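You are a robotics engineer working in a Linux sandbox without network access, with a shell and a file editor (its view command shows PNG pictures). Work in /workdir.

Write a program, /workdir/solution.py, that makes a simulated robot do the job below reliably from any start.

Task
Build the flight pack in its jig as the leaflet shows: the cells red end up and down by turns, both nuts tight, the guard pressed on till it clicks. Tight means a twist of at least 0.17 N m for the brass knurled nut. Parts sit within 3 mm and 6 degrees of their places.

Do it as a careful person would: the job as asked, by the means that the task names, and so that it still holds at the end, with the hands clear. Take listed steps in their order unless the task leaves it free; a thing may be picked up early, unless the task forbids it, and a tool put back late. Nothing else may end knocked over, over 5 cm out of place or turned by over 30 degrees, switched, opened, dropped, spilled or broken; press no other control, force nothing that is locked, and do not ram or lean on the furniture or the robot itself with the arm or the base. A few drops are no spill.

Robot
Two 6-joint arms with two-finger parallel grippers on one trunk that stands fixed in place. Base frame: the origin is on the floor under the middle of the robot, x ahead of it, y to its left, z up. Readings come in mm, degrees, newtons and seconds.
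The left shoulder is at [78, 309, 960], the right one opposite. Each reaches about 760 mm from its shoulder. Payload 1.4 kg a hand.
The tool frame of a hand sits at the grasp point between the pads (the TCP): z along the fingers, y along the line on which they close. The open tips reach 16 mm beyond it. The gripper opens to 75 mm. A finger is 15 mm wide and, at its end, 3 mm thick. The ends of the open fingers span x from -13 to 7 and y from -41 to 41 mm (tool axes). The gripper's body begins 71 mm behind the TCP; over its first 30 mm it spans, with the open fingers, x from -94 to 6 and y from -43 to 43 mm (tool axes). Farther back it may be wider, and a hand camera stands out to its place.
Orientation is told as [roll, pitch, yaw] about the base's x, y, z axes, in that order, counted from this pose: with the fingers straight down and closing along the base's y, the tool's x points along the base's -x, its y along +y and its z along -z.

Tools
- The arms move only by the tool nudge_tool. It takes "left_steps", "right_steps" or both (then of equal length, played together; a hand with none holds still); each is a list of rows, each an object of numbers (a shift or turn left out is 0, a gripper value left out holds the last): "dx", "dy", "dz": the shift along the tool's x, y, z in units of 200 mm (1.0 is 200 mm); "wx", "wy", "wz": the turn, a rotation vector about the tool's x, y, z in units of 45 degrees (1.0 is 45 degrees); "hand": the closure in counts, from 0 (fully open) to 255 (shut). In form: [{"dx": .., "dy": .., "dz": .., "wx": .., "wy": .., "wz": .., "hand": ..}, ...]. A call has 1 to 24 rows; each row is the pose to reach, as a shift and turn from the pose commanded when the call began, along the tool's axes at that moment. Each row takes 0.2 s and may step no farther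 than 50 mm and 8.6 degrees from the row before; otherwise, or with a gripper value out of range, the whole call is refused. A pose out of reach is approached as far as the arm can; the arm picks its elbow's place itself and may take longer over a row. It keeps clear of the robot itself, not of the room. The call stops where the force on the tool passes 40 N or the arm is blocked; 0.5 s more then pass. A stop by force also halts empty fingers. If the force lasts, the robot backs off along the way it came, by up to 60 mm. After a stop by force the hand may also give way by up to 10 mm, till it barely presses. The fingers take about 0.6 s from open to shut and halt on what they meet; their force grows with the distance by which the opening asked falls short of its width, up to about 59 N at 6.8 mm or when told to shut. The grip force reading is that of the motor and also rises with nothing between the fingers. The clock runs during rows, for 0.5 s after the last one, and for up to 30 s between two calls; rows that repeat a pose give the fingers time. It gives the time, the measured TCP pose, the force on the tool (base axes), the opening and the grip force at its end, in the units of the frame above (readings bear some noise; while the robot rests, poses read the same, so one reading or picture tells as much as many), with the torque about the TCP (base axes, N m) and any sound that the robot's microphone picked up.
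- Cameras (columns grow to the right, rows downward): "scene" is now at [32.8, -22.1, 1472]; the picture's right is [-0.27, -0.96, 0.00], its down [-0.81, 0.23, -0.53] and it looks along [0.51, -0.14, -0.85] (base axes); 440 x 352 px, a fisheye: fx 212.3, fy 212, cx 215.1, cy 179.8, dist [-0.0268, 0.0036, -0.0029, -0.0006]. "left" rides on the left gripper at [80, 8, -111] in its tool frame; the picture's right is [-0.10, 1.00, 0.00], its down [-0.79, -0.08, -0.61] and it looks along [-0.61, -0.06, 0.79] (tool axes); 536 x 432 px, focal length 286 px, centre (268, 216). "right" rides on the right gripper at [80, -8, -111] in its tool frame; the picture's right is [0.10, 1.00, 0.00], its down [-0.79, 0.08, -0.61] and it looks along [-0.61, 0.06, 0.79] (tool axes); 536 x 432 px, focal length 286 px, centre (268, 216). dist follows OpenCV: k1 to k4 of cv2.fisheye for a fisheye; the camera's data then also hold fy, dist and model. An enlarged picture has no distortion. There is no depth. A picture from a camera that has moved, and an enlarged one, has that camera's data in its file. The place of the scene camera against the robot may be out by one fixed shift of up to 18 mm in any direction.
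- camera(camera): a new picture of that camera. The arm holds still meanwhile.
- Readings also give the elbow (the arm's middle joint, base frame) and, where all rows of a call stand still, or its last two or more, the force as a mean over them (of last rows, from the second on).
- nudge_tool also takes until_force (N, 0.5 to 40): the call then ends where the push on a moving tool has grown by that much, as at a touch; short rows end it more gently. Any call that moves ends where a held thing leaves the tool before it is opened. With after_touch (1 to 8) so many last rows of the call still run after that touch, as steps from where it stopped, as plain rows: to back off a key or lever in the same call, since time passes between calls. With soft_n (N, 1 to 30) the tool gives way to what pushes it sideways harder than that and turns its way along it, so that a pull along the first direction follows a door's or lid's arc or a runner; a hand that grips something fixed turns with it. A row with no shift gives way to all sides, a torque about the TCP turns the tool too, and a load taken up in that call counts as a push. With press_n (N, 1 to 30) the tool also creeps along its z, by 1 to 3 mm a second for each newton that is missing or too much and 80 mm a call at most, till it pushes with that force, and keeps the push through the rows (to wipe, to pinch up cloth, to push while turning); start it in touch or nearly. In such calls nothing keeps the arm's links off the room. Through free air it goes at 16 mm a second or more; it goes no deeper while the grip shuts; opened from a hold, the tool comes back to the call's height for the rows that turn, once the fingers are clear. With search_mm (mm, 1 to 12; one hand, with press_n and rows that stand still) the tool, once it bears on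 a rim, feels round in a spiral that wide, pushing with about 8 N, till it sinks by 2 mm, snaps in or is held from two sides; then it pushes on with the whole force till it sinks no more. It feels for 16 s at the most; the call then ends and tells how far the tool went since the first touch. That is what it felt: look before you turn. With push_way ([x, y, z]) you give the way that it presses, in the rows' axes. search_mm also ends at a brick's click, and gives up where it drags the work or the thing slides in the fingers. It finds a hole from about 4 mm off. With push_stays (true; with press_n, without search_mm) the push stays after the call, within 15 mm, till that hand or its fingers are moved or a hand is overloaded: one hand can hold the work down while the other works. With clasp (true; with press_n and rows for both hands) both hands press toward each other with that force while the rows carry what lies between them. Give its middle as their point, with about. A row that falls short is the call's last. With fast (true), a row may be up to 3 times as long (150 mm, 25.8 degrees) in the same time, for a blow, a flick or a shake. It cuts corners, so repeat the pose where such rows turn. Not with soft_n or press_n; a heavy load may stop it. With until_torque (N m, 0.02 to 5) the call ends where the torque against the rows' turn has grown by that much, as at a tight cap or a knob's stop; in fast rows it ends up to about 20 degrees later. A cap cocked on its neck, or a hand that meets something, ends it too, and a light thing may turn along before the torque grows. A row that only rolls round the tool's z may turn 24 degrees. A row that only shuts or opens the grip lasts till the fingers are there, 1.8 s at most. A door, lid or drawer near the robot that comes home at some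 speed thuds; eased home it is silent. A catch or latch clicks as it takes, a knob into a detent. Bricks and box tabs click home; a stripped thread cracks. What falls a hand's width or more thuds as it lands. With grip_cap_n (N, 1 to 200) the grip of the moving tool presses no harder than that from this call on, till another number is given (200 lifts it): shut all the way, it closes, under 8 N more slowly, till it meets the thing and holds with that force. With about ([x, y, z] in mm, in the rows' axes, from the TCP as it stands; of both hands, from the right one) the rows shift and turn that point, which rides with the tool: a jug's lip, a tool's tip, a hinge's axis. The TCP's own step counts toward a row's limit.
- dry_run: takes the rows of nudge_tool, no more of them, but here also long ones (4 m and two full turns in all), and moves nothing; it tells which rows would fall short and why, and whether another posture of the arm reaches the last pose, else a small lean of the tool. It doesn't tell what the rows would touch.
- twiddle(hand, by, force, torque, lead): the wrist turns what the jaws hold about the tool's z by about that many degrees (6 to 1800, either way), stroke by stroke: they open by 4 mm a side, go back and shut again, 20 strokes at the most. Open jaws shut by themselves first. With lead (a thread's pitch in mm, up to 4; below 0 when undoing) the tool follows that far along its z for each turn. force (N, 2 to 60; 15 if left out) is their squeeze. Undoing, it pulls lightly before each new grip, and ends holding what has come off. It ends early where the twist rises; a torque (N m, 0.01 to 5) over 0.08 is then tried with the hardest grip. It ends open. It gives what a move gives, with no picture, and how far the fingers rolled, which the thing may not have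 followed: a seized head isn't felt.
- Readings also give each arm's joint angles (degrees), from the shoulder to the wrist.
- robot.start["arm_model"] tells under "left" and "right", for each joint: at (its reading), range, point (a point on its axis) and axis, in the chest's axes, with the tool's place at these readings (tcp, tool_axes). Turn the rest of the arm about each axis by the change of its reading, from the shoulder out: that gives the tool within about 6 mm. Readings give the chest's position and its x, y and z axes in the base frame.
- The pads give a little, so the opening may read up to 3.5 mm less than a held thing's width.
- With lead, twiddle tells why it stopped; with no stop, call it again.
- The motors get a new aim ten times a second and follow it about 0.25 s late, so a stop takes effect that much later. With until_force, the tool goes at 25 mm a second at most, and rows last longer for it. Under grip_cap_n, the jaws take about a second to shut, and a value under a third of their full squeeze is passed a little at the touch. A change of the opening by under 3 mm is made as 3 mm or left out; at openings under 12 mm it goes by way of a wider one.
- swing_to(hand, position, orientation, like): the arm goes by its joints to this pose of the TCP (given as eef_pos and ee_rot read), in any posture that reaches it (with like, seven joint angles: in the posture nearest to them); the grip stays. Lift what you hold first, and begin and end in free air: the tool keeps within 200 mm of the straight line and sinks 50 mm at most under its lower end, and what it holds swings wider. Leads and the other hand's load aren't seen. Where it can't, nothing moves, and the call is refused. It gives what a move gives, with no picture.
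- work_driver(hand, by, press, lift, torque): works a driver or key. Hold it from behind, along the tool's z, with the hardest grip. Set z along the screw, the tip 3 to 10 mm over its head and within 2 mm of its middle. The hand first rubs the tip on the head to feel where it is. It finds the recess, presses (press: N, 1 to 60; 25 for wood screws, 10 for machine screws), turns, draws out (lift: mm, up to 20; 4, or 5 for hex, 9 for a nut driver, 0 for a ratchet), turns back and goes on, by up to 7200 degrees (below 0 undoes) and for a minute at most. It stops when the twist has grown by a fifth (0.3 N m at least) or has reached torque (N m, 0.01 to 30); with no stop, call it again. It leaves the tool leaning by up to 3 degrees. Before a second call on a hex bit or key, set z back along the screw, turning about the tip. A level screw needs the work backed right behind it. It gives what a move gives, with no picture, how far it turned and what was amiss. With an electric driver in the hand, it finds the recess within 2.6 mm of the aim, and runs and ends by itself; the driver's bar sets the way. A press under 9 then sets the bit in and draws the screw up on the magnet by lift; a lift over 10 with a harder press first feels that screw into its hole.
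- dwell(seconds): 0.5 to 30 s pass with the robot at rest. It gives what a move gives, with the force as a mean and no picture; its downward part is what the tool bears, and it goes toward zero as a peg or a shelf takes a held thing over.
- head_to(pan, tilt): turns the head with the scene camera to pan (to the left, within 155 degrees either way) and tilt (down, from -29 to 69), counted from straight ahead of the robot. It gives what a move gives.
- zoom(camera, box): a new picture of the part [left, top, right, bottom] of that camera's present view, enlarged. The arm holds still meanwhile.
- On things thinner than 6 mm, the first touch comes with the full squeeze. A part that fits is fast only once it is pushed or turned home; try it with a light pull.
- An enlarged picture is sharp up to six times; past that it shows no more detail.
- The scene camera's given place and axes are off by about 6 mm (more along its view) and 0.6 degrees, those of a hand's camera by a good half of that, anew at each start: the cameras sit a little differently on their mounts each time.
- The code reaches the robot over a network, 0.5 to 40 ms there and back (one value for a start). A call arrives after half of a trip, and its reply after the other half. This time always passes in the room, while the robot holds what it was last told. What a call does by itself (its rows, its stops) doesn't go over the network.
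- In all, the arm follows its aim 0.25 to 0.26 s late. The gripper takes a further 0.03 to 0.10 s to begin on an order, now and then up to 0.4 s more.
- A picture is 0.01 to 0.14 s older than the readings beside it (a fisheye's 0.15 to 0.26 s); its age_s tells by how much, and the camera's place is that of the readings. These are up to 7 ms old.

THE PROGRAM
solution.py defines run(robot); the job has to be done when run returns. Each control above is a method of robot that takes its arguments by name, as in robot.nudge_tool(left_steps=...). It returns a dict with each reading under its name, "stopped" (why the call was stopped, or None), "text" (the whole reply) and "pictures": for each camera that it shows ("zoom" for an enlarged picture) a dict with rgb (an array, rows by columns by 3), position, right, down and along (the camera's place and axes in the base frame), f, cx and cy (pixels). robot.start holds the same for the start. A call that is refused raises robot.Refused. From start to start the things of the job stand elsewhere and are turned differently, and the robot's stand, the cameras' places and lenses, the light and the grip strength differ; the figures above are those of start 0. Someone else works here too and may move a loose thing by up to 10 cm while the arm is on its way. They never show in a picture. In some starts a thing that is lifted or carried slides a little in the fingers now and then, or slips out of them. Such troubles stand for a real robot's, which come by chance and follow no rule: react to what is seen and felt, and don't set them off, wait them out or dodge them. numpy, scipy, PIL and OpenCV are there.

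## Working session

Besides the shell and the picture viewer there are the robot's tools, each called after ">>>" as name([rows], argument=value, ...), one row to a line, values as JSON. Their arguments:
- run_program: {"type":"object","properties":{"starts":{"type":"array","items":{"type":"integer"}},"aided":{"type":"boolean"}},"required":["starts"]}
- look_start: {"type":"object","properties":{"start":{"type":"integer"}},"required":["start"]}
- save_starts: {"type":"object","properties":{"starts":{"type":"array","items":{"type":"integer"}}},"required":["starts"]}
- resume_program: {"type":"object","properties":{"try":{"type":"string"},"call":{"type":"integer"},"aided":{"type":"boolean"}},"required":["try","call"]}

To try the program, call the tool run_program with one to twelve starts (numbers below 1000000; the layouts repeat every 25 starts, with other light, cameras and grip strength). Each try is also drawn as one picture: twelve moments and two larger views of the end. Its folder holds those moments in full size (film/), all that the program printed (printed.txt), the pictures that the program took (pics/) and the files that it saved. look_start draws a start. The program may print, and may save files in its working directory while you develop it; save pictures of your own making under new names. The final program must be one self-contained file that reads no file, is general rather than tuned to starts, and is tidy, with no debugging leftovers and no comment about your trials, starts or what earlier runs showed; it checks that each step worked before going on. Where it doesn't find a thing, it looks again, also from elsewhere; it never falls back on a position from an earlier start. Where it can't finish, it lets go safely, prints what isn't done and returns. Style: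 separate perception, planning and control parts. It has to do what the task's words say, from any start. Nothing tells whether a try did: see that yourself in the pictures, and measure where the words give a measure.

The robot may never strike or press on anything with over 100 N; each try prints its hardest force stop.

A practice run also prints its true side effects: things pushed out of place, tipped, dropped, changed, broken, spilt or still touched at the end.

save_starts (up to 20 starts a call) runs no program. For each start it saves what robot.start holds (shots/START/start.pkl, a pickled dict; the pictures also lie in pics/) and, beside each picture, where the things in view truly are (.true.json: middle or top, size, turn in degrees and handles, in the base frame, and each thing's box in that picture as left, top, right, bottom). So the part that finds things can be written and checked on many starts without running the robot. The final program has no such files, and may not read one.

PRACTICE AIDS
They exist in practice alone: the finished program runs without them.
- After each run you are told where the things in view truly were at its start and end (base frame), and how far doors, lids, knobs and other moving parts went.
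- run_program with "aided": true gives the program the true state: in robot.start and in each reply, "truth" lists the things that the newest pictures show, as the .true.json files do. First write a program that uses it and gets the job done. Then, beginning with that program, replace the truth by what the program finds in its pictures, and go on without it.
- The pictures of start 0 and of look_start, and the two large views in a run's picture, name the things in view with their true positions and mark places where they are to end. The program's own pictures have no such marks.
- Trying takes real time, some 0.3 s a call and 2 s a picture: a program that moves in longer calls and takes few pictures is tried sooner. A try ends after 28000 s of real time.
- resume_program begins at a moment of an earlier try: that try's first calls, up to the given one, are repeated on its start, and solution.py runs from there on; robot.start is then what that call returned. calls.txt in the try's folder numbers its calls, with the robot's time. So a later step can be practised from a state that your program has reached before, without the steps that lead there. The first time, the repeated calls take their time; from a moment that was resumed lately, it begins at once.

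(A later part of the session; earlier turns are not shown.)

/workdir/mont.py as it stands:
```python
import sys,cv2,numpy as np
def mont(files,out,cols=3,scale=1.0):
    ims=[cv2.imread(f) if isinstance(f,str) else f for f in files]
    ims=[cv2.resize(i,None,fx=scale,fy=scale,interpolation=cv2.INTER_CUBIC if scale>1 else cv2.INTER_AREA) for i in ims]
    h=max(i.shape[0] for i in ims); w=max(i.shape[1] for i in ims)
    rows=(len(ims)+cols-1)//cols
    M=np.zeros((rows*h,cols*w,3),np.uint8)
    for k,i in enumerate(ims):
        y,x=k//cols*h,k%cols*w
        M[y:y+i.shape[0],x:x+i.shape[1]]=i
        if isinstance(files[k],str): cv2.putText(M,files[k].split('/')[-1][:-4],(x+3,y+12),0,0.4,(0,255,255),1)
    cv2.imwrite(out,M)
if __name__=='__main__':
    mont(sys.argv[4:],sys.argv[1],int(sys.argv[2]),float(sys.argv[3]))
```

```bash
cd /workdir; grep -n -i -E "trial|start [0-9]|earlier run|run [0-9]|debug|TODO|truth|open\(|pickle|\.save|imwrite|aided|measured|observed|found that|seen in" solution.py | head -30; grep -n -E "^(class|def) |^# " solution.py | head -150
```

```text
513:              for wanted, seen in ((first, before), (second, after))]
2252:        """Takes the tool frame's present pose as measured."""
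21:# ======================================================================================
22:# Geometry
23:# ======================================================================================
30:def unit(v):
35:def rot(vector):
39:def rotvec(matrix):
43:def pose(position=(0, 0, 0), axes=None):
51:def flat_pose(x, y, z, yaw=0.0):
55:def inverse(t):
59:def apply(t, points):
63:def shifted(t, shift):
67:def nudged(t, twist):
72:def twist_between(a, b):
77:def displaced(tool, error):
82:def displacement(a, b):
86:def blend(a, b, share):
91:def yaw_of(t):
95:def tilt_of(t):
99:def wrap(angle, period=2 * np.pi):
103:def orthonormal(matrix):
108:def levelled(axes):
115:def spread(shift, turn_deg):
120:def lying_spread(freedom, t):
125:class Frame:
144:class Prism:
189:def box_points(*spans):
193:def stations(low, high, step):
202:def prism_table(prisms):
206:def slab(origin, inverse_dir, low, high):
211:def prism_spans(table, origin, dirs):
231:class Shape:
292:class Hull:
321:class Body(Frame):
344:# Colour of each material on a level and on an upright face, in a picture where the table top reads 200.
363:def bar(material, height):
367:def post_holes(radius, height):
371:def patch(material, z, **outline):
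375:# Each shape has its long axis along x, its red end toward -x and its underside at z = 0.
407:# How many times a shape looks the same in a full turn about its z; 0 for a round one.
411:def resting(name, turn):
424:def distinct_yaws(name, rest, step_deg):
430:class Slot:
452:def finger_piece(sections, sign):
467:# ======================================================================================
468:# Perception
469:# ======================================================================================
478:def tone(rgb):
483:def likeness(seen, expected):
496:def step_likeness(before, after, first, second):
506:def edge_scores(before, after, tones):
518:def table_colour(rgb):
526:def camera_pose(picture):
530:class View:
559:def cast(bodies, eye, rays):
579:class Edges:
690:class Fit:
768:def image_grid(view, stride):
773:class Map:
885:def agreement(body, views, bodies):
910:class Trouble(Exception):
914:class Surprise(Trouble):
918:def fisheye_pixels(picture, directions):
927:def zoom_box(pixels, size, least):
936:def support_plane(under, half):
946:def perches(body, eye, others):
968:def variants(body):
979:def looks_alike(body, place):
986:def grounded(body):
991:def is_propped(body, height=1.0):
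995:class Scene:
1202:class Tracker:
1322:# ======================================================================================
1323:# Planning
1324:# ======================================================================================
1329:def skew(v):
1333:class Kinematics:
1430:class Surroundings:
1484:def lowest_corner(poses, corners):
1488:class Grasps:
1502:def bar_spots(heights):
1520:def spins(name, round_count=36):
1526:def reach_costs(arm, tools, rise, around):
1544:class Stop:
1602:class Transfer:
1615:def plan_transfer(arms, source, target, extra=0.0, limit=np.inf):
1631:def clear_rise(scene, part):
1638:def table_stops(scene, part, count, random):
1654:def plan_by_way_of(arms, source, stops, goal, extra=0.0, limit=np.inf):
1677:class Pull:
1703:def plan_pull(arms, part, scene, goal):
1731:def plan_put_down(arm, scene, random):
1745:class Planner:
1822:class Effort:
1833:class Stroke:
1861:def plan_stroke(arms, nut, around, failed=()):
1886:def row_marks(route):
1891:class Router:
1976:# ======================================================================================
1977:# Control
1978:# ======================================================================================
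1980:class Slip(Trouble):
1984:class Stall(Trouble):
1988:def closure(opening):
1992:class ArmErrors:
2045:class Arm:
2258:class Seat(Frame):
2305:class Hands:
2590:class Job:
2733:def run(robot):
```

>>> run_program(starts=[75,76,78,80,81,83,86,89,91,93,96,98])

```text
start 75: the program ran to its end; ended at 1723 s after 1233 calls; force stops 0; side effects: none; picture: runs/055_start75/film.png
truly, at the start (base frame, mm): cell shell middle [411.0, -317.0, 786.0], turned 96.0 degrees; lithium cell middle [513.0, 129.0, 776.0], turned -90.0 degrees; lithium cell middle [513.0, 181.0, 776.0], turned -90.0 degrees; lithium cell middle [569.0, 77.0, 776.0], turned -90.0 degrees; lithium cell middle [569.0, 181.0, 776.0], turned -90.0 degrees; lithium cell middle [513.0, 77.0, 776.0], turned -90.0 degrees; lithium cell middle [569.0, 129.0, 776.0], turned -90.0 degrees; orange spacer frame middle [402.0, -46.0, 745.0], turned -87.0 degrees; green contact board middle [487.0, -206.0, 750.0], turned 141.0 degrees; blue pack cover middle [651.0, -377.0, 745.0], turned 93.0 degrees; brass knurled nut middle [447.0, 56.0, 746.0], turned -110.0 degrees; brass knurled nut middle [448.0, 130.0, 746.0], turned -80.0 degrees; red connector guard middle [413.0, 94.0, 747.0], turned 115.0 degrees
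truly, at the end (base frame, mm): cell shell middle [561.0, -107.0, 792.0], turned -90.0 degrees; lithium cell middle [561.0, -96.0, 782.0], turned -111.0 degrees; lithium cell middle [561.0, -75.0, 782.0], turned 90.0 degrees; lithium cell middle [560.0, -139.0, 782.0], turned -120.0 degrees; lithium cell middle [560.0, -117.0, 782.0], turned -110.0 degrees; lithium cell middle [561.0, -53.0, 782.0], turned -69.0 degrees; lithium cell middle [560.0, -160.0, 782.0], turned -50.0 degrees; orange spacer frame middle [561.0, -107.0, 806.0], turned -90.0 degrees; green contact board middle [560.0, -107.0, 825.0], turned -90.0 degrees; blue pack cover middle [560.0, -107.0, 822.0], turned -90.0 degrees; brass knurled nut middle [561.0, -32.0, 833.0], turned 98.0 degrees; brass knurled nut middle [560.0, -182.0, 833.0], turned 62.0 degrees; red connector guard middle [560.0, -133.0, 835.0], turned 89.0 degrees
The flight pack is built.

start 76: the program ran to its end; ended at 1574 s after 1091 calls; force stops 0; side effects: none; picture: runs/055_start76/film.png
truly, at the start (base frame, mm): cell shell middle [387.0, -329.0, 786.0], turned -90.0 degrees; lithium cell middle [478.0, 164.0, 776.0], turned -90.0 degrees; lithium cell middle [478.0, 216.0, 776.0], turned -90.0 degrees; lithium cell middle [534.0, 112.0, 776.0], turned -90.0 degrees; lithium cell middle [534.0, 216.0, 776.0], turned -90.0 degrees; lithium cell middle [478.0, 112.0, 776.0], turned -90.0 degrees; lithium cell middle [534.0, 164.0, 776.0], turned -90.0 degrees; orange spacer frame middle [456.0, -311.0, 745.0], turned -90.0 degrees; green contact board middle [623.0, -288.0, 750.0], turned -31.0 degrees; blue pack cover middle [398.0, -81.0, 745.0], turned -68.0 degrees; brass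 knurled nut middle [428.0, 72.0, 746.0], turned 86.0 degrees; brass knurled nut middle [413.0, 193.0, 746.0], turned -107.0 degrees
truly, at the end (base frame, mm): cell shell middle [525.0, -70.0, 792.0], turned -90.0 degrees; lithium cell middle [525.0, -60.0, 782.0], turned -180.0 degrees; lithium cell middle [525.0, -81.0, 782.0], turned -51.0 degrees; lithium cell middle [526.0, -102.0, 782.0], turned -79.0 degrees; lithium cell middle [526.0, -124.0, 782.0], turned -141.0 degrees; lithium cell middle [526.0, -17.0, 782.0], turned -69.0 degrees; lithium cell middle [525.0, -38.0, 782.0], turned -140.0 degrees; orange spacer frame middle [525.0, -70.0, 806.0], turned -90.0 degrees; green contact board middle [525.0, -70.0, 825.0], turned -90.0 degrees; blue pack cover middle [525.0, -70.0, 822.0], turned -90.0 degrees; brass knurled nut middle [525.0, 5.0, 833.0], turned 9.0 degrees; brass knurled nut middle [525.0, -145.0, 833.0], turned 10.0 degrees; red connector guard middle [525.0, -96.0, 835.0], turned -90.0 degrees
The flight pack is built.

start 78: the program ran to its end; ended at 1960 s after 1441 calls; force stops 0; side effects: none; picture: runs/055_start78/film.png
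truly, at the start (base frame, mm): cell shell middle [425.0, -314.0, 786.0], turned -88.0 degrees; lithium cell middle [513.0, 200.0, 776.0], turned -90.0 degrees; lithium cell middle [513.0, 252.0, 776.0], turned -90.0 degrees; lithium cell middle [569.0, 148.0, 776.0], turned -90.0 degrees; lithium cell middle [569.0, 252.0, 776.0], turned -90.0 degrees; lithium cell middle [513.0, 148.0, 776.0], turned -90.0 degrees; lithium cell middle [569.0, 200.0, 776.0], turned -90.0 degrees; orange spacer frame middle [491.0, -242.0, 745.0], turned -91.0 degrees; green contact board middle [429.0, -66.0, 750.0], turned 109.0 degrees; blue pack cover middle [679.0, -331.0, 745.0], turned -90.0 degrees; brass knurled nut middle [464.0, 69.0, 746.0], turned -56.0 degrees; brass knurled nut middle [452.0, 262.0, 746.0], turned 100.0 degrees; red connector guard middle [505.0, 341.0, 747.0], turned 55.0 degrees
truly, at the end (base frame, mm): cell shell middle [561.0, -35.0, 792.0], turned -90.0 degrees; lithium cell middle [560.0, -24.0, 782.0], turned -161.0 degrees; lithium cell middle [560.0, -3.0, 782.0], turned 124.0 degrees; lithium cell middle [561.0, -67.0, 782.0], turned -91.0 degrees; lithium cell middle [561.0, -89.0, 782.0], turned -169.0 degrees; lithium cell middle [560.0, 19.0, 782.0], turned -70.0 degrees; lithium cell middle [560.0, -45.0, 782.0], turned 20.0 degrees; orange spacer frame middle [561.0, -35.0, 806.0], turned -90.0 degrees; green contact board middle [560.0, -34.0, 825.0], turned -90.0 degrees; blue pack cover middle [560.0, -34.0, 822.0], turned -90.0 degrees; brass knurled nut middle [560.0, 40.0, 833.0], turned -179.0 degrees; brass knurled nut middle [561.0, -110.0, 833.0], turned 125.0 degrees; red connector guard middle [560.0, -60.0, 835.0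], turned 90.0 degrees
The flight pack is built.

start 80: the program ran to its end; ended at 1764 s after 1262 calls; force stops 0; side effects: none; picture: runs/055_start80/film.png
truly, at the start (base frame, mm): cell shell middle [425.0, 49.0, 786.0], turned 79.0 degrees; lithium cell middle [478.0, 235.0, 776.0], turned -90.0 degrees; lithium cell middle [478.0, 287.0, 776.0], turned -90.0 degrees; lithium cell middle [534.0, 183.0, 776.0], turned -90.0 degrees; lithium cell middle [534.0, 287.0, 776.0], turned -90.0 degrees; lithium cell middle [478.0, 183.0, 776.0], turned -90.0 degrees; lithium cell middle [534.0, 235.0, 776.0], turned -90.0 degrees; orange spacer frame middle [452.0, -349.0, 745.0], turned 157.0 degrees; green contact board middle [414.0, -175.0, 750.0], turned -68.0 degrees; blue pack cover middle [611.0, -328.0, 745.0], turned 109.0 degrees; brass knurled nut middle [393.0, 222.0, 746.0], turned -125.0 degrees; brass knurled nut middle [434.0, 262.0, 746.0], turned 171.0 degrees; red connector guard middle [523.0, 361.0, 747.0], turned -166.0 degrees
truly, at the end (base frame, mm): cell shell middle [525.0, 1.0, 792.0], turned -90.0 degrees; lithium cell middle [526.0, -32.0, 782.0], turned 150.0 degrees; lithium cell middle [525.0, -53.0, 782.0], turned -90.0 degrees; lithium cell middle [525.0, 12.0, 782.0], turned -179.0 degrees; lithium cell middle [525.0, -10.0, 782.0], turned -140.0 degrees; lithium cell middle [525.0, 54.0, 782.0], turned 100.0 degrees; lithium cell middle [526.0, 33.0, 782.0], turned -149.0 degrees; orange spacer frame middle [525.0, 1.0, 806.0], turned -90.0 degrees; green contact board middle [525.0, 0.0, 825.0], turned -90.0 degrees; blue pack cover middle [525.0, 0.0, 822.0], turned -90.0 degrees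; brass knurled nut middle [525.0, 76.0, 833.0], turned 132.0 degrees; brass knurled nut middle [525.0, -74.0, 833.0], turned 112.0 degrees; red connector guard middle [525.0, -26.0, 835.0], turned 90.0 degrees
The flight pack is built.

start 81: the program ran to its end; ended at 1614 s after 1156 calls; force stops 0; side effects: none; picture: runs/055_start81/film.png
truly, at the start (base frame, mm): cell shell middle [394.0, -183.0, 786.0], turned -94.0 degrees; lithium cell middle [478.0, 235.0, 776.0], turned -90.0 degrees; lithium cell middle [478.0, 287.0, 776.0], turned -90.0 degrees; lithium cell middle [534.0, 183.0, 776.0], turned -90.0 degrees; lithium cell middle [534.0, 287.0, 776.0], turned -90.0 degrees; lithium cell middle [478.0, 183.0, 776.0], turned -90.0 degrees; lithium cell middle [534.0, 235.0, 776.0], turned -90.0 degrees; orange spacer frame middle [456.0, -240.0, 745.0], turned -90.0 degrees; green contact board middle [592.0, -270.0, 760.0], turned -67.0 degrees; blue pack cover middle [579.0, -227.0, 745.0], turned -77.0 degrees; brass knurled nut middle [445.0, 75.0, 746.0], turned 9.0 degrees; brass knurled nut middle [404.0, 177.0, 746.0], turned -72.0 degrees; red connector guard middle [407.0, 302.0, 747.0], turned 74.0 degrees; flight pack leaflet middle [748.0, -3.0, 885.0], turned -86.0 degrees
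truly, at the end (base frame, mm): cell shell middle [526.0, 0.0, 792.0], turned -90.0 degrees; lithium cell middle [525.0, 54.0, 782.0], turned 91.0 degrees; lithium cell middle [526.0, -53.0, 782.0], turned -121.0 degrees; lithium cell middle [526.0, -32.0, 782.0], turned -179.0 degrees; lithium cell middle [526.0, -11.0, 782.0], turned -169.0 degrees; lithium cell middle [526.0, 11.0, 782.0], turned 170.0 degrees; lithium cell middle [525.0, 32.0, 782.0], turned -150.0 degrees; orange spacer frame middle [525.0, 1.0, 806.0], turned -90.0 degrees; green contact board middle [526.0, 0.0, 825.0], turned -90.0 degrees; blue pack cover middle [525.0, 0.0, 822.0], turned -90.0 degrees; brass knurled nut middle [525.0, 75.0, 833.0], turned -55.0 degrees; brass knurled nut middle [526.0, -75.0, 833.0], turned -50.0 degrees; red connector guard middle [526.0, -26.0, 835.0], turned 89.0 degrees
The flight pack is built.

start 83: the program ran to its end; ended at 1599 s after 1131 calls; force stops 0; side effects: none; picture: runs/055_start83/film.png
truly, at the start (base frame, mm): cell shell middle [414.0, -160.0, 786.0], turned -80.0 degrees; lithium cell middle [478.0, 377.0, 776.0], turned -90.0 degrees; lithium cell middle [534.0, 325.0, 776.0], turned -90.0 degrees; lithium cell middle [533.0, 429.0, 776.0], turned -90.0 degrees; lithium cell middle [478.0, 325.0, 776.0], turned -90.0 degrees; lithium cell middle [534.0, 377.0, 776.0], turned -90.0 degrees; orange spacer frame middle [457.0, -18.0, 745.0], turned -90.0 degrees; green contact board middle [419.0, 66.0, 758.0], turned 147.0 degrees; blue pack cover middle [633.0, -166.0, 745.0], turned 23.0 degrees; brass knurled nut middle [442.0, 181.0, 746.0], turned 58.0 degrees; brass knurled nut middle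 [429.0, 250.0, 746.0], turned -98.0 degrees
truly, at the end (base frame, mm): cell shell middle [526.0, 142.0, 792.0], turned -90.0 degrees; lithium cell middle [526.0, 196.0, 782.0], turned -150.0 degrees; lithium cell middle [526.0, 174.0, 782.0], turned -110.0 degrees; lithium cell middle [526.0, 109.0, 782.0], turned 170.0 degrees; lithium cell middle [525.0, 87.0, 782.0], turned 179.0 degrees; lithium cell middle [525.0, 152.0, 782.0], turned -110.0 degrees; lithium cell middle [525.0, 131.0, 782.0], turned 141.0 degrees; orange spacer frame middle [525.0, 142.0, 806.0], turned -90.0 degrees; green contact board middle [525.0, 142.0, 825.0], turned -90.0 degrees; blue pack cover middle [525.0, 142.0, 822.0], turned -90.0 degrees; brass knurled nut middle [526.0, 217.0, 833.0], turned 154.0 degrees; brass knurled nut middle [525.0, 67.0, 833.0], turned 162.0 degrees; red connector guard middle [525.0, 116.0, 835.0], turned -89.0 degrees
The flight pack is built.

start 86: the program ran to its end; ended at 1530 s after 1095 calls; force stops 0; side effects: none; picture: runs/055_start86/film.png
truly, at the start (base frame, mm): cell shell middle [362.0, 33.0, 786.0], turned -102.0 degrees; lithium cell middle [442.0, 341.0, 776.0], turned -90.0 degrees; lithium cell middle [442.0, 393.0, 776.0], turned -90.0 degrees; lithium cell middle [498.0, 289.0, 776.0], turned -90.0 degrees; lithium cell middle [498.0, 393.0, 776.0], turned -90.0 degrees; lithium cell middle [442.0, 289.0, 776.0], turned -90.0 degrees; lithium cell middle [498.0, 341.0, 776.0], turned -90.0 degrees; orange spacer frame middle [420.0, -134.0, 745.0], turned -90.0 degrees; green contact board middle [582.0, -182.0, 758.0], turned -163.0 degrees; blue pack cover middle [617.0, -143.0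, 745.0], turned -57.0 degrees; brass knurled nut middle [435.0, 219.0, 746.0], turned -67.0 degrees; brass knurled nut middle [347.0, 268.0, 746.0], turned 51.0 degrees; red connector guard middle [529.0, 459.0, 747.0], turned 144.0 degrees
truly, at the end (base frame, mm): cell shell middle [490.0, 107.0, 792.0], turned -90.0 degrees; lithium cell middle [491.0, 74.0, 782.0], turned 30.0 degrees; lithium cell middle [490.0, 139.0, 782.0], turned -170.0 degrees; lithium cell middle [491.0, 161.0, 782.0], turned -130.0 degrees; lithium cell middle [491.0, 96.0, 782.0], turned 130.0 degrees; lithium cell middle [491.0, 118.0, 782.0], turned 170.0 degrees; lithium cell middle [491.0, 53.0, 782.0], turned -149.0 degrees; orange spacer frame middle [490.0, 107.0, 806.0], turned -90.0 degrees; green contact board middle [490.0, 107.0, 825.0], turned -90.0 degrees; blue pack cover middle [490.0, 107.0, 822.0], turned -90.0 degrees; brass knurled nut middle [490.0, 32.0, 833.0], turned 84.0 degrees; brass knurled nut middle [491.0, 182.0, 833.0], turned -71.0 degrees; red connector guard middle [490.0, 81.0, 835.0], turned 88.0 degrees
The flight pack is built.

start 89: the program ran to its end; ended at 1838 s after 1303 calls; force stops 0; side effects: none; picture: runs/055_start89/film.png
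truly, at the start (base frame, mm): cell shell middle [444.0, -327.0, 786.0], turned -66.0 degrees; lithium cell middle [513.0, 200.0, 776.0], turned -90.0 degrees; lithium cell middle [513.0, 252.0, 776.0], turned -90.0 degrees; lithium cell middle [569.0, 148.0, 776.0], turned -90.0 degrees; lithium cell middle [569.0, 252.0, 776.0], turned -90.0 degrees; lithium cell middle [513.0, 148.0, 776.0], turned -90.0 degrees; lithium cell middle [569.0, 200.0, 776.0], turned -90.0 degrees; orange spacer frame middle [468.0, -144.0, 745.0], turned -65.0 degrees; green contact board middle [624.0, -347.0, 759.0], turned -27.0 degrees; blue pack cover middle [607.0, -278.0, 745.0], turned -100.0 degrees; brass knurled nut middle [483.0, 55.0, 746.0], turned -75.0 degrees; brass knurled nut middle [431.0, 28.0, 746.0], turned -92.0 degrees; red connector guard middle [475.0, 373.0, 747.0], turned -122.0 degrees
truly, at the end (base frame, mm): cell shell middle [561.0, -35.0, 792.0], turned -90.0 degrees; lithium cell middle [561.0, -24.0, 782.0], turned -170.0 degrees; lithium cell middle [561.0, -3.0, 782.0], turned 121.0 degrees; lithium cell middle [561.0, -67.0, 782.0], turned -159.0 degrees; lithium cell middle [561.0, -45.0, 782.0], turned -160.0 degrees; lithium cell middle [561.0, 19.0, 782.0], turned -79.0 degrees; lithium cell middle [561.0, -89.0, 782.0], turned -109.0 degrees; orange spacer frame middle [560.0, -34.0, 806.0], turned 90.0 degrees; green contact board middle [560.0, -35.0, 825.0], turned -90.0 degrees; blue pack cover middle [560.0, -35.0, 822.0], turned -90.0 degrees; brass knurled nut middle [561.0, 40.0, 833.0], turned 86.0 degrees; brass knurled nut middle [560.0, -110.0, 833.0], turned 32.0 degrees; red connector guard middle [560.0, -61.0, 835.0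], turned -90.0 degrees
The flight pack is built.

start 91: the program ran to its end; ended at 1557 s after 1149 calls; force stops 0; side effects: none; picture: runs/055_start91/film.png
truly, at the start (base frame, mm): cell shell middle [377.0, 170.0, 786.0], turned -60.0 degrees; lithium cell middle [442.0, 341.0, 776.0], turned -90.0 degrees; lithium cell middle [442.0, 393.0, 776.0], turned -90.0 degrees; lithium cell middle [498.0, 289.0, 776.0], turned -90.0 degrees; lithium cell middle [498.0, 393.0, 776.0], turned -90.0 degrees; lithium cell middle [442.0, 289.0, 776.0], turned -90.0 degrees; lithium cell middle [498.0, 341.0, 776.0], turned -90.0 degrees; orange spacer frame middle [378.0, -103.0, 745.0], turned 134.0 degrees; green contact board middle [433.0, -47.0, 755.0], turned -175.0 degrees; blue pack cover middle [597.0, -164.0, 745.0], turned -33.0 degrees; brass knurled nut middle [383.0, 279.0, 746.0], turned -89.0 degrees; brass knurled nut middle [341.0, 372.0, 746.0], turned -67.0 degrees; red connector guard middle [375.0, 336.0, 747.0], turned -14.0 degrees
truly, at the end (base frame, mm): cell shell middle [490.0, 106.0, 792.0], turned -90.0 degrees; lithium cell middle [490.0, 160.0, 782.0], turned -140.0 degrees; lithium cell middle [490.0, 53.0, 782.0], turned -130.0 degrees; lithium cell middle [490.0, 117.0, 782.0], turned 80.0 degrees; lithium cell middle [490.0, 95.0, 782.0], turned 140.0 degrees; lithium cell middle [490.0, 75.0, 782.0], turned 70.0 degrees; lithium cell middle [490.0, 138.0, 782.0], turned -150.0 degrees; orange spacer frame middle [490.0, 106.0, 806.0], turned 89.0 degrees; green contact board middle [490.0, 106.0, 825.0], turned -90.0 degrees; blue pack cover middle [490.0, 106.0, 822.0], turned -90.0 degrees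; brass knurled nut middle [491.0, 181.0, 833.0], turned -128.0 degrees; brass knurled nut middle [490.0, 31.0, 833.0], turned 133.0 degrees; red connector guard middle [490.0, 80.0, 835.0], turned -92.0 degrees
spacer: the spacer is not where it should be
The flight pack is built.

start 93: the program ran to its end; ended at 1955 s after 1377 calls; force stops 0; side effects: none; picture: runs/055_start93/film.png
truly, at the start (base frame, mm): cell shell middle [424.0, -251.0, 786.0], turned -96.0 degrees; lithium cell middle [513.0, 200.0, 776.0], turned -90.0 degrees; lithium cell middle [513.0, 252.0, 776.0], turned -90.0 degrees; lithium cell middle [569.0, 148.0, 776.0], turned -90.0 degrees; lithium cell middle [569.0, 252.0, 776.0], turned -90.0 degrees; lithium cell middle [513.0, 148.0, 776.0], turned -90.0 degrees; lithium cell middle [569.0, 200.0, 776.0], turned -90.0 degrees; orange spacer frame middle [490.0, -279.0, 745.0], turned -94.0 degrees; green contact board middle [650.0, -291.0, 760.0], turned -98.0 degrees; blue pack cover middle [623.0, -257.0, 745.0], turned -68.0 degrees; brass knurled nut middle [406.0, 74.0, 746.0], turned -126.0 degrees; brass knurled nut middle [451.0, 190.0, 746.0], turned -106.0 degrees; red connector guard middle [452.0, 295.0, 747.0], turned -116.0 degrees
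truly, at the end (base frame, mm): cell shell middle [561.0, -35.0, 792.0], turned -90.0 degrees; lithium cell middle [561.0, -24.0, 782.0], turned -160.0 degrees; lithium cell middle [560.0, -2.0, 782.0], turned -148.0 degrees; lithium cell middle [561.0, -67.0, 782.0], turned -101.0 degrees; lithium cell middle [561.0, -45.0, 782.0], turned 39.0 degrees; lithium cell middle [560.0, 20.0, 782.0], turned -78.0 degrees; lithium cell middle [561.0, -88.0, 782.0], turned -3.0 degrees; orange spacer frame middle [560.0, -34.0, 806.0], turned 90.0 degrees; green contact board middle [560.0, -35.0, 825.0], turned -90.0 degrees; blue pack cover middle [560.0, -35.0, 822.0], turned -90.0 degrees; brass knurled nut middle [560.0, 40.0, 833.0], turned 76.0 degrees; brass knurled nut middle [561.0, -110.0, 833.0], turned -46.0 degrees; red connector guard middle [560.0, -61.0, 835.0], turned -90.0 degrees
The flight pack is built.

start 96: the program ran to its end; ended at 1974 s after 1442 calls; force stops 0; side effects: none; picture: runs/055_start96/film.png
truly, at the start (base frame, mm): cell shell middle [468.0, -34.0, 786.0], turned 92.0 degrees; lithium cell middle [513.0, 270.0, 776.0], turned -90.0 degrees; lithium cell middle [513.0, 322.0, 776.0], turned -90.0 degrees; lithium cell middle [572.0, 186.0, 772.0], turned 64.0 degrees; lithium cell middle [569.0, 322.0, 776.0], turned -90.0 degrees; lithium cell middle [513.0, 218.0, 776.0], turned -90.0 degrees; lithium cell middle [569.0, 270.0, 776.0], turned -90.0 degrees; orange spacer frame middle [529.0, -358.0, 745.0], turned -50.0 degrees; green contact board middle [553.0, -313.0, 762.0], turned 86.0 degrees; blue pack cover middle [692.0, -218.0, 745.0], turned -46.0 degrees; brass knurled nut middle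 [415.0, 68.0, 746.0], turned -89.0 degrees; brass knurled nut middle [411.0, 313.0, 746.0], turned -124.0 degrees; red connector guard middle [404.0, 236.0, 747.0], turned -80.0 degrees
truly, at the end (base frame, mm): cell shell middle [562.0, 36.0, 792.0], turned -90.0 degrees; lithium cell middle [562.0, 46.0, 782.0], turned -50.0 degrees; lithium cell middle [562.0, 25.0, 782.0], turned -89.0 degrees; lithium cell middle [562.0, 4.0, 782.0], turned 97.0 degrees; lithium cell middle [562.0, -18.0, 782.0], turned 0.0 degrees; lithium cell middle [562.0, 89.0, 782.0], turned 110.0 degrees; lithium cell middle [562.0, 68.0, 782.0], turned -180.0 degrees; orange spacer frame middle [562.0, 36.0, 806.0], turned 90.0 degrees; green contact board middle [561.0, 36.0, 825.0], turned -90.0 degrees; blue pack cover middle [561.0, 36.0, 822.0], turned -90.0 degrees; brass knurled nut middle [562.0, 111.0, 833.0], turned -91.0 degrees; brass knurled nut middle [562.0, -39.0, 833.0], turned -140.0 degrees; red connector guard middle [561.0, 10.0, 835.0], turned -90.0 degrees
The flight pack is built.

start 98: the program ran to its end; ended at 3136 s after 2651 calls; force stops 0; side effects: none; picture: runs/055_start98/film.png
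truly, at the start (base frame, mm): cell shell middle [444.0, -241.0, 786.0], turned -93.0 degrees; lithium cell middle [513.0, 271.0, 776.0], turned -90.0 degrees; lithium cell middle [513.0, 323.0, 776.0], turned -90.0 degrees; lithium cell middle [569.0, 323.0, 776.0], turned -90.0 degrees; lithium cell middle [513.0, 219.0, 776.0], turned -90.0 degrees; lithium cell middle [569.0, 271.0, 776.0], turned -90.0 degrees; orange spacer frame middle [491.0, -204.0, 745.0], turned -90.0 degrees; green contact board middle [605.0, -149.0, 760.0], turned 153.0 degrees; blue pack cover middle [673.0, -250.0, 745.0], turned -92.0 degrees; brass knurled nut middle [434.0, 230.0, 746.0], turned -14.0 degrees; brass knurled nut middle [427.0, 311.0, 746.0], turned -76.0 degrees; red connector guard middle [463.0, 392.0, 747.0], turned -89.0 degrees
truly, at the end (base frame, mm): cell shell middle [561.0, 36.0, 792.0], turned -90.0 degrees; lithium cell middle [562.0, 47.0, 782.0], turned -90.0 degrees; lithium cell middle [562.0, 25.0, 782.0], turned -164.0 degrees; lithium cell middle [562.0, 4.0, 782.0], turned -170.0 degrees; lithium cell middle [561.0, -17.0, 782.0], turned 0.0 degrees; lithium cell middle [561.0, 90.0, 782.0], turned -90.0 degrees; lithium cell middle [562.0, 69.0, 782.0], turned 151.0 degrees; orange spacer frame middle [561.0, 36.0, 806.0], turned -90.0 degrees; green contact board middle [561.0, 36.0, 825.0], turned -90.0 degrees; blue pack cover middle [561.0, 36.0, 822.0], turned -90.0 degrees; brass knurled nut middle [561.0, 111.0, 833.0], turned -82.0 degrees; brass knurled nut middle [561.0, -39.0, 833.0], turned -95.0 degrees; red connector guard middle [446.0, -81.0, 747.0], turned -81.0 degrees
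cell: the cell is not where it should be
guard: stopped in row 9 (left hand): the held thing left the tool; the commanded pose is now the measured one
guard: the guard does not enter its seat
guard: the guard does not enter its seat
guard: the guard does not enter its seat
guard: the guard does not enter its seat
guard: the guard does not enter its seat
guard: no place to put the guard down
guard: no place to put the guard down
guard: no place to put the guard down
guard: no way to move the guard
guard: no way to move the guard
guard: no way to move the guard
guard: no way to move the guard
guard: no way to move the guard
guard: no way to move the guard
guard: no way to move the guard
Stopped: the guard could not be finished
Not done: guard not fitted
```

```bash
cd /workdir; for d in runs/055_*; do echo "== $d"; cat $d/printed.txt | cut -c1-220; done; ls runs/055_start98 runs/055_start98/pics | head -20; ls runs/055_start98/pics | wc -l; cat /tmp/pol.py
```

```text
== runs/055_start75
The flight pack is built.
== runs/055_start76
The flight pack is built.
== runs/055_start78
The flight pack is built.
== runs/055_start80
The flight pack is built.
== runs/055_start81
The flight pack is built.
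== runs/055_start83
The flight pack is built.
== runs/055_start86
The flight pack is built.
== runs/055_start89
The flight pack is built.
== runs/055_start91
spacer: the spacer is not where it should be
The flight pack is built.
== runs/055_start93
The flight pack is built.
== runs/055_start96
The flight pack is built.
== runs/055_start98
cell: the cell is not where it should be
guard: stopped in row 9 (left hand): the held thing left the tool; the commanded pose is now the measured one
guard: the guard does not enter its seat
guard: the guard does not enter its seat
guard: the guard does not enter its seat
guard: the guard does not enter its seat
guard: the guard does not enter its seat
guard: no place to put the guard down
guard: no place to put the guard down
guard: no place to put the guard down
guard: no way to move the guard
guard: no way to move the guard
guard: no way to move the guard
guard: no way to move the guard
guard: no way to move the guard
guard: no way to move the guard
guard: no way to move the guard
Stopped: the guard could not be finished
Not done: guard not fitted
runs/055_start98:
calls.txt
film
film.png
pics
printed.txt
solution.py

runs/055_start98/pics:
000_left.json
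000_left.png
000_right.json
000_right.png
000_scene.json
000_scene.png
008_scene.json
008_scene.png
009_zoom.json
009_zoom.png
010_zoom.json
3158
import glob,json,cv2,sys,numpy as np
sys.path.insert(0,'/workdir')
from mont import mont
def cam(f): return json.load(open(f[:-4]+'.json'))
def ray(c,u,v):
    return np.array(c['along'])+np.array(c['right'])*(u-c['cx'])/c['f']+np.array(c['down'])*(v-c['cy'])/c['f']
def proj(c,p):
    d=p-np.array(c['position']); z=d@c['along']
    return np.c_[c['cx']+c['f']*(d@c['right'])/z, c['cy']+c['f']*(d@c['down'])/z], z
out=[]
for d in sorted(glob.glob('runs/046_*')):
    fs=sorted(glob.glob(d+'/pics/*.png'),key=lambda f:int(f.split('/')[-1].split('_')[0]))
    c=cam(fs[-1]); r=ray(c,220,235); p=np.array(c['position'])+r*(800-c['position'][2])/r[2]
    # scene zooms only: count of green/orange in the pack's box
    rows=[]
    for f in fs:
        if 'zoom' not in f: continue
        k=cam(f)
        if k['position'][2]<1400: continue
        box=p+np.array([[dx,dy,dz] for dx in(-20,20) for dy in(-80,80) for dz in(-20,25)])
        uv,_=proj(k,box); im=cv2.imread(f)
        x0,y0=np.floor(uv.min(0)).astype(int); x1,y1=np.ceil(uv.max(0)).astype(int)
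        if x0<-30 or y0<-10 or x1>im.shape[1]+30 or y1>im.shape[0]+10: continue
        crop=im[max(y0,0):y1,max(x0,0):x1]
        hsv=cv2.cvtColor(crop,cv2.COLOR_BGR2HSV)
        g=((hsv[...,0]>70)&(hsv[...,0]<95)&(hsv[...,1]>120)).mean()
        o=((hsv[...,0]>7)&(hsv[...,0]<17)&(hsv[...,1]>200)&(hsv[...,2]>90)).mean()
        rows.append((f,g,o,(x0,y0,x1,y1)))
    first=next(i for i,r in enumerate(rows) if r[2]>0.06 and r[1]>0.02)
    cand=[r for r in rows[:first] if r[2]<0.03]
    best=max(cand[-14:],key=lambda r:r[1])
    print(d,len(rows),rows[first][0].split('/')[-1],best[0].split('/')[-1],round(best[1],3),cand[-1][0].split('/')[-1])
    for r in (best,cand[-1]):
        im=cv2.imread(r[0]); x0,y0,x1,y1=r[3]
        crop=im[max(y0-25,0):y1+25,max(x0-25,0):x1+25]
        crop=cv2.resize(crop,(440,int(440*crop.shape[0]/crop.shape[1])),interpolation=cv2.INTER_CUBIC)[:260]
        cv2.putText(crop,d[14:]+' '+r[0].split('/')[-1][:-4],(3,14),0,0.5,(0,255,255),1)
        out.append(crop)
mont(out,'/tmp/pol.png',4,1.0)
```

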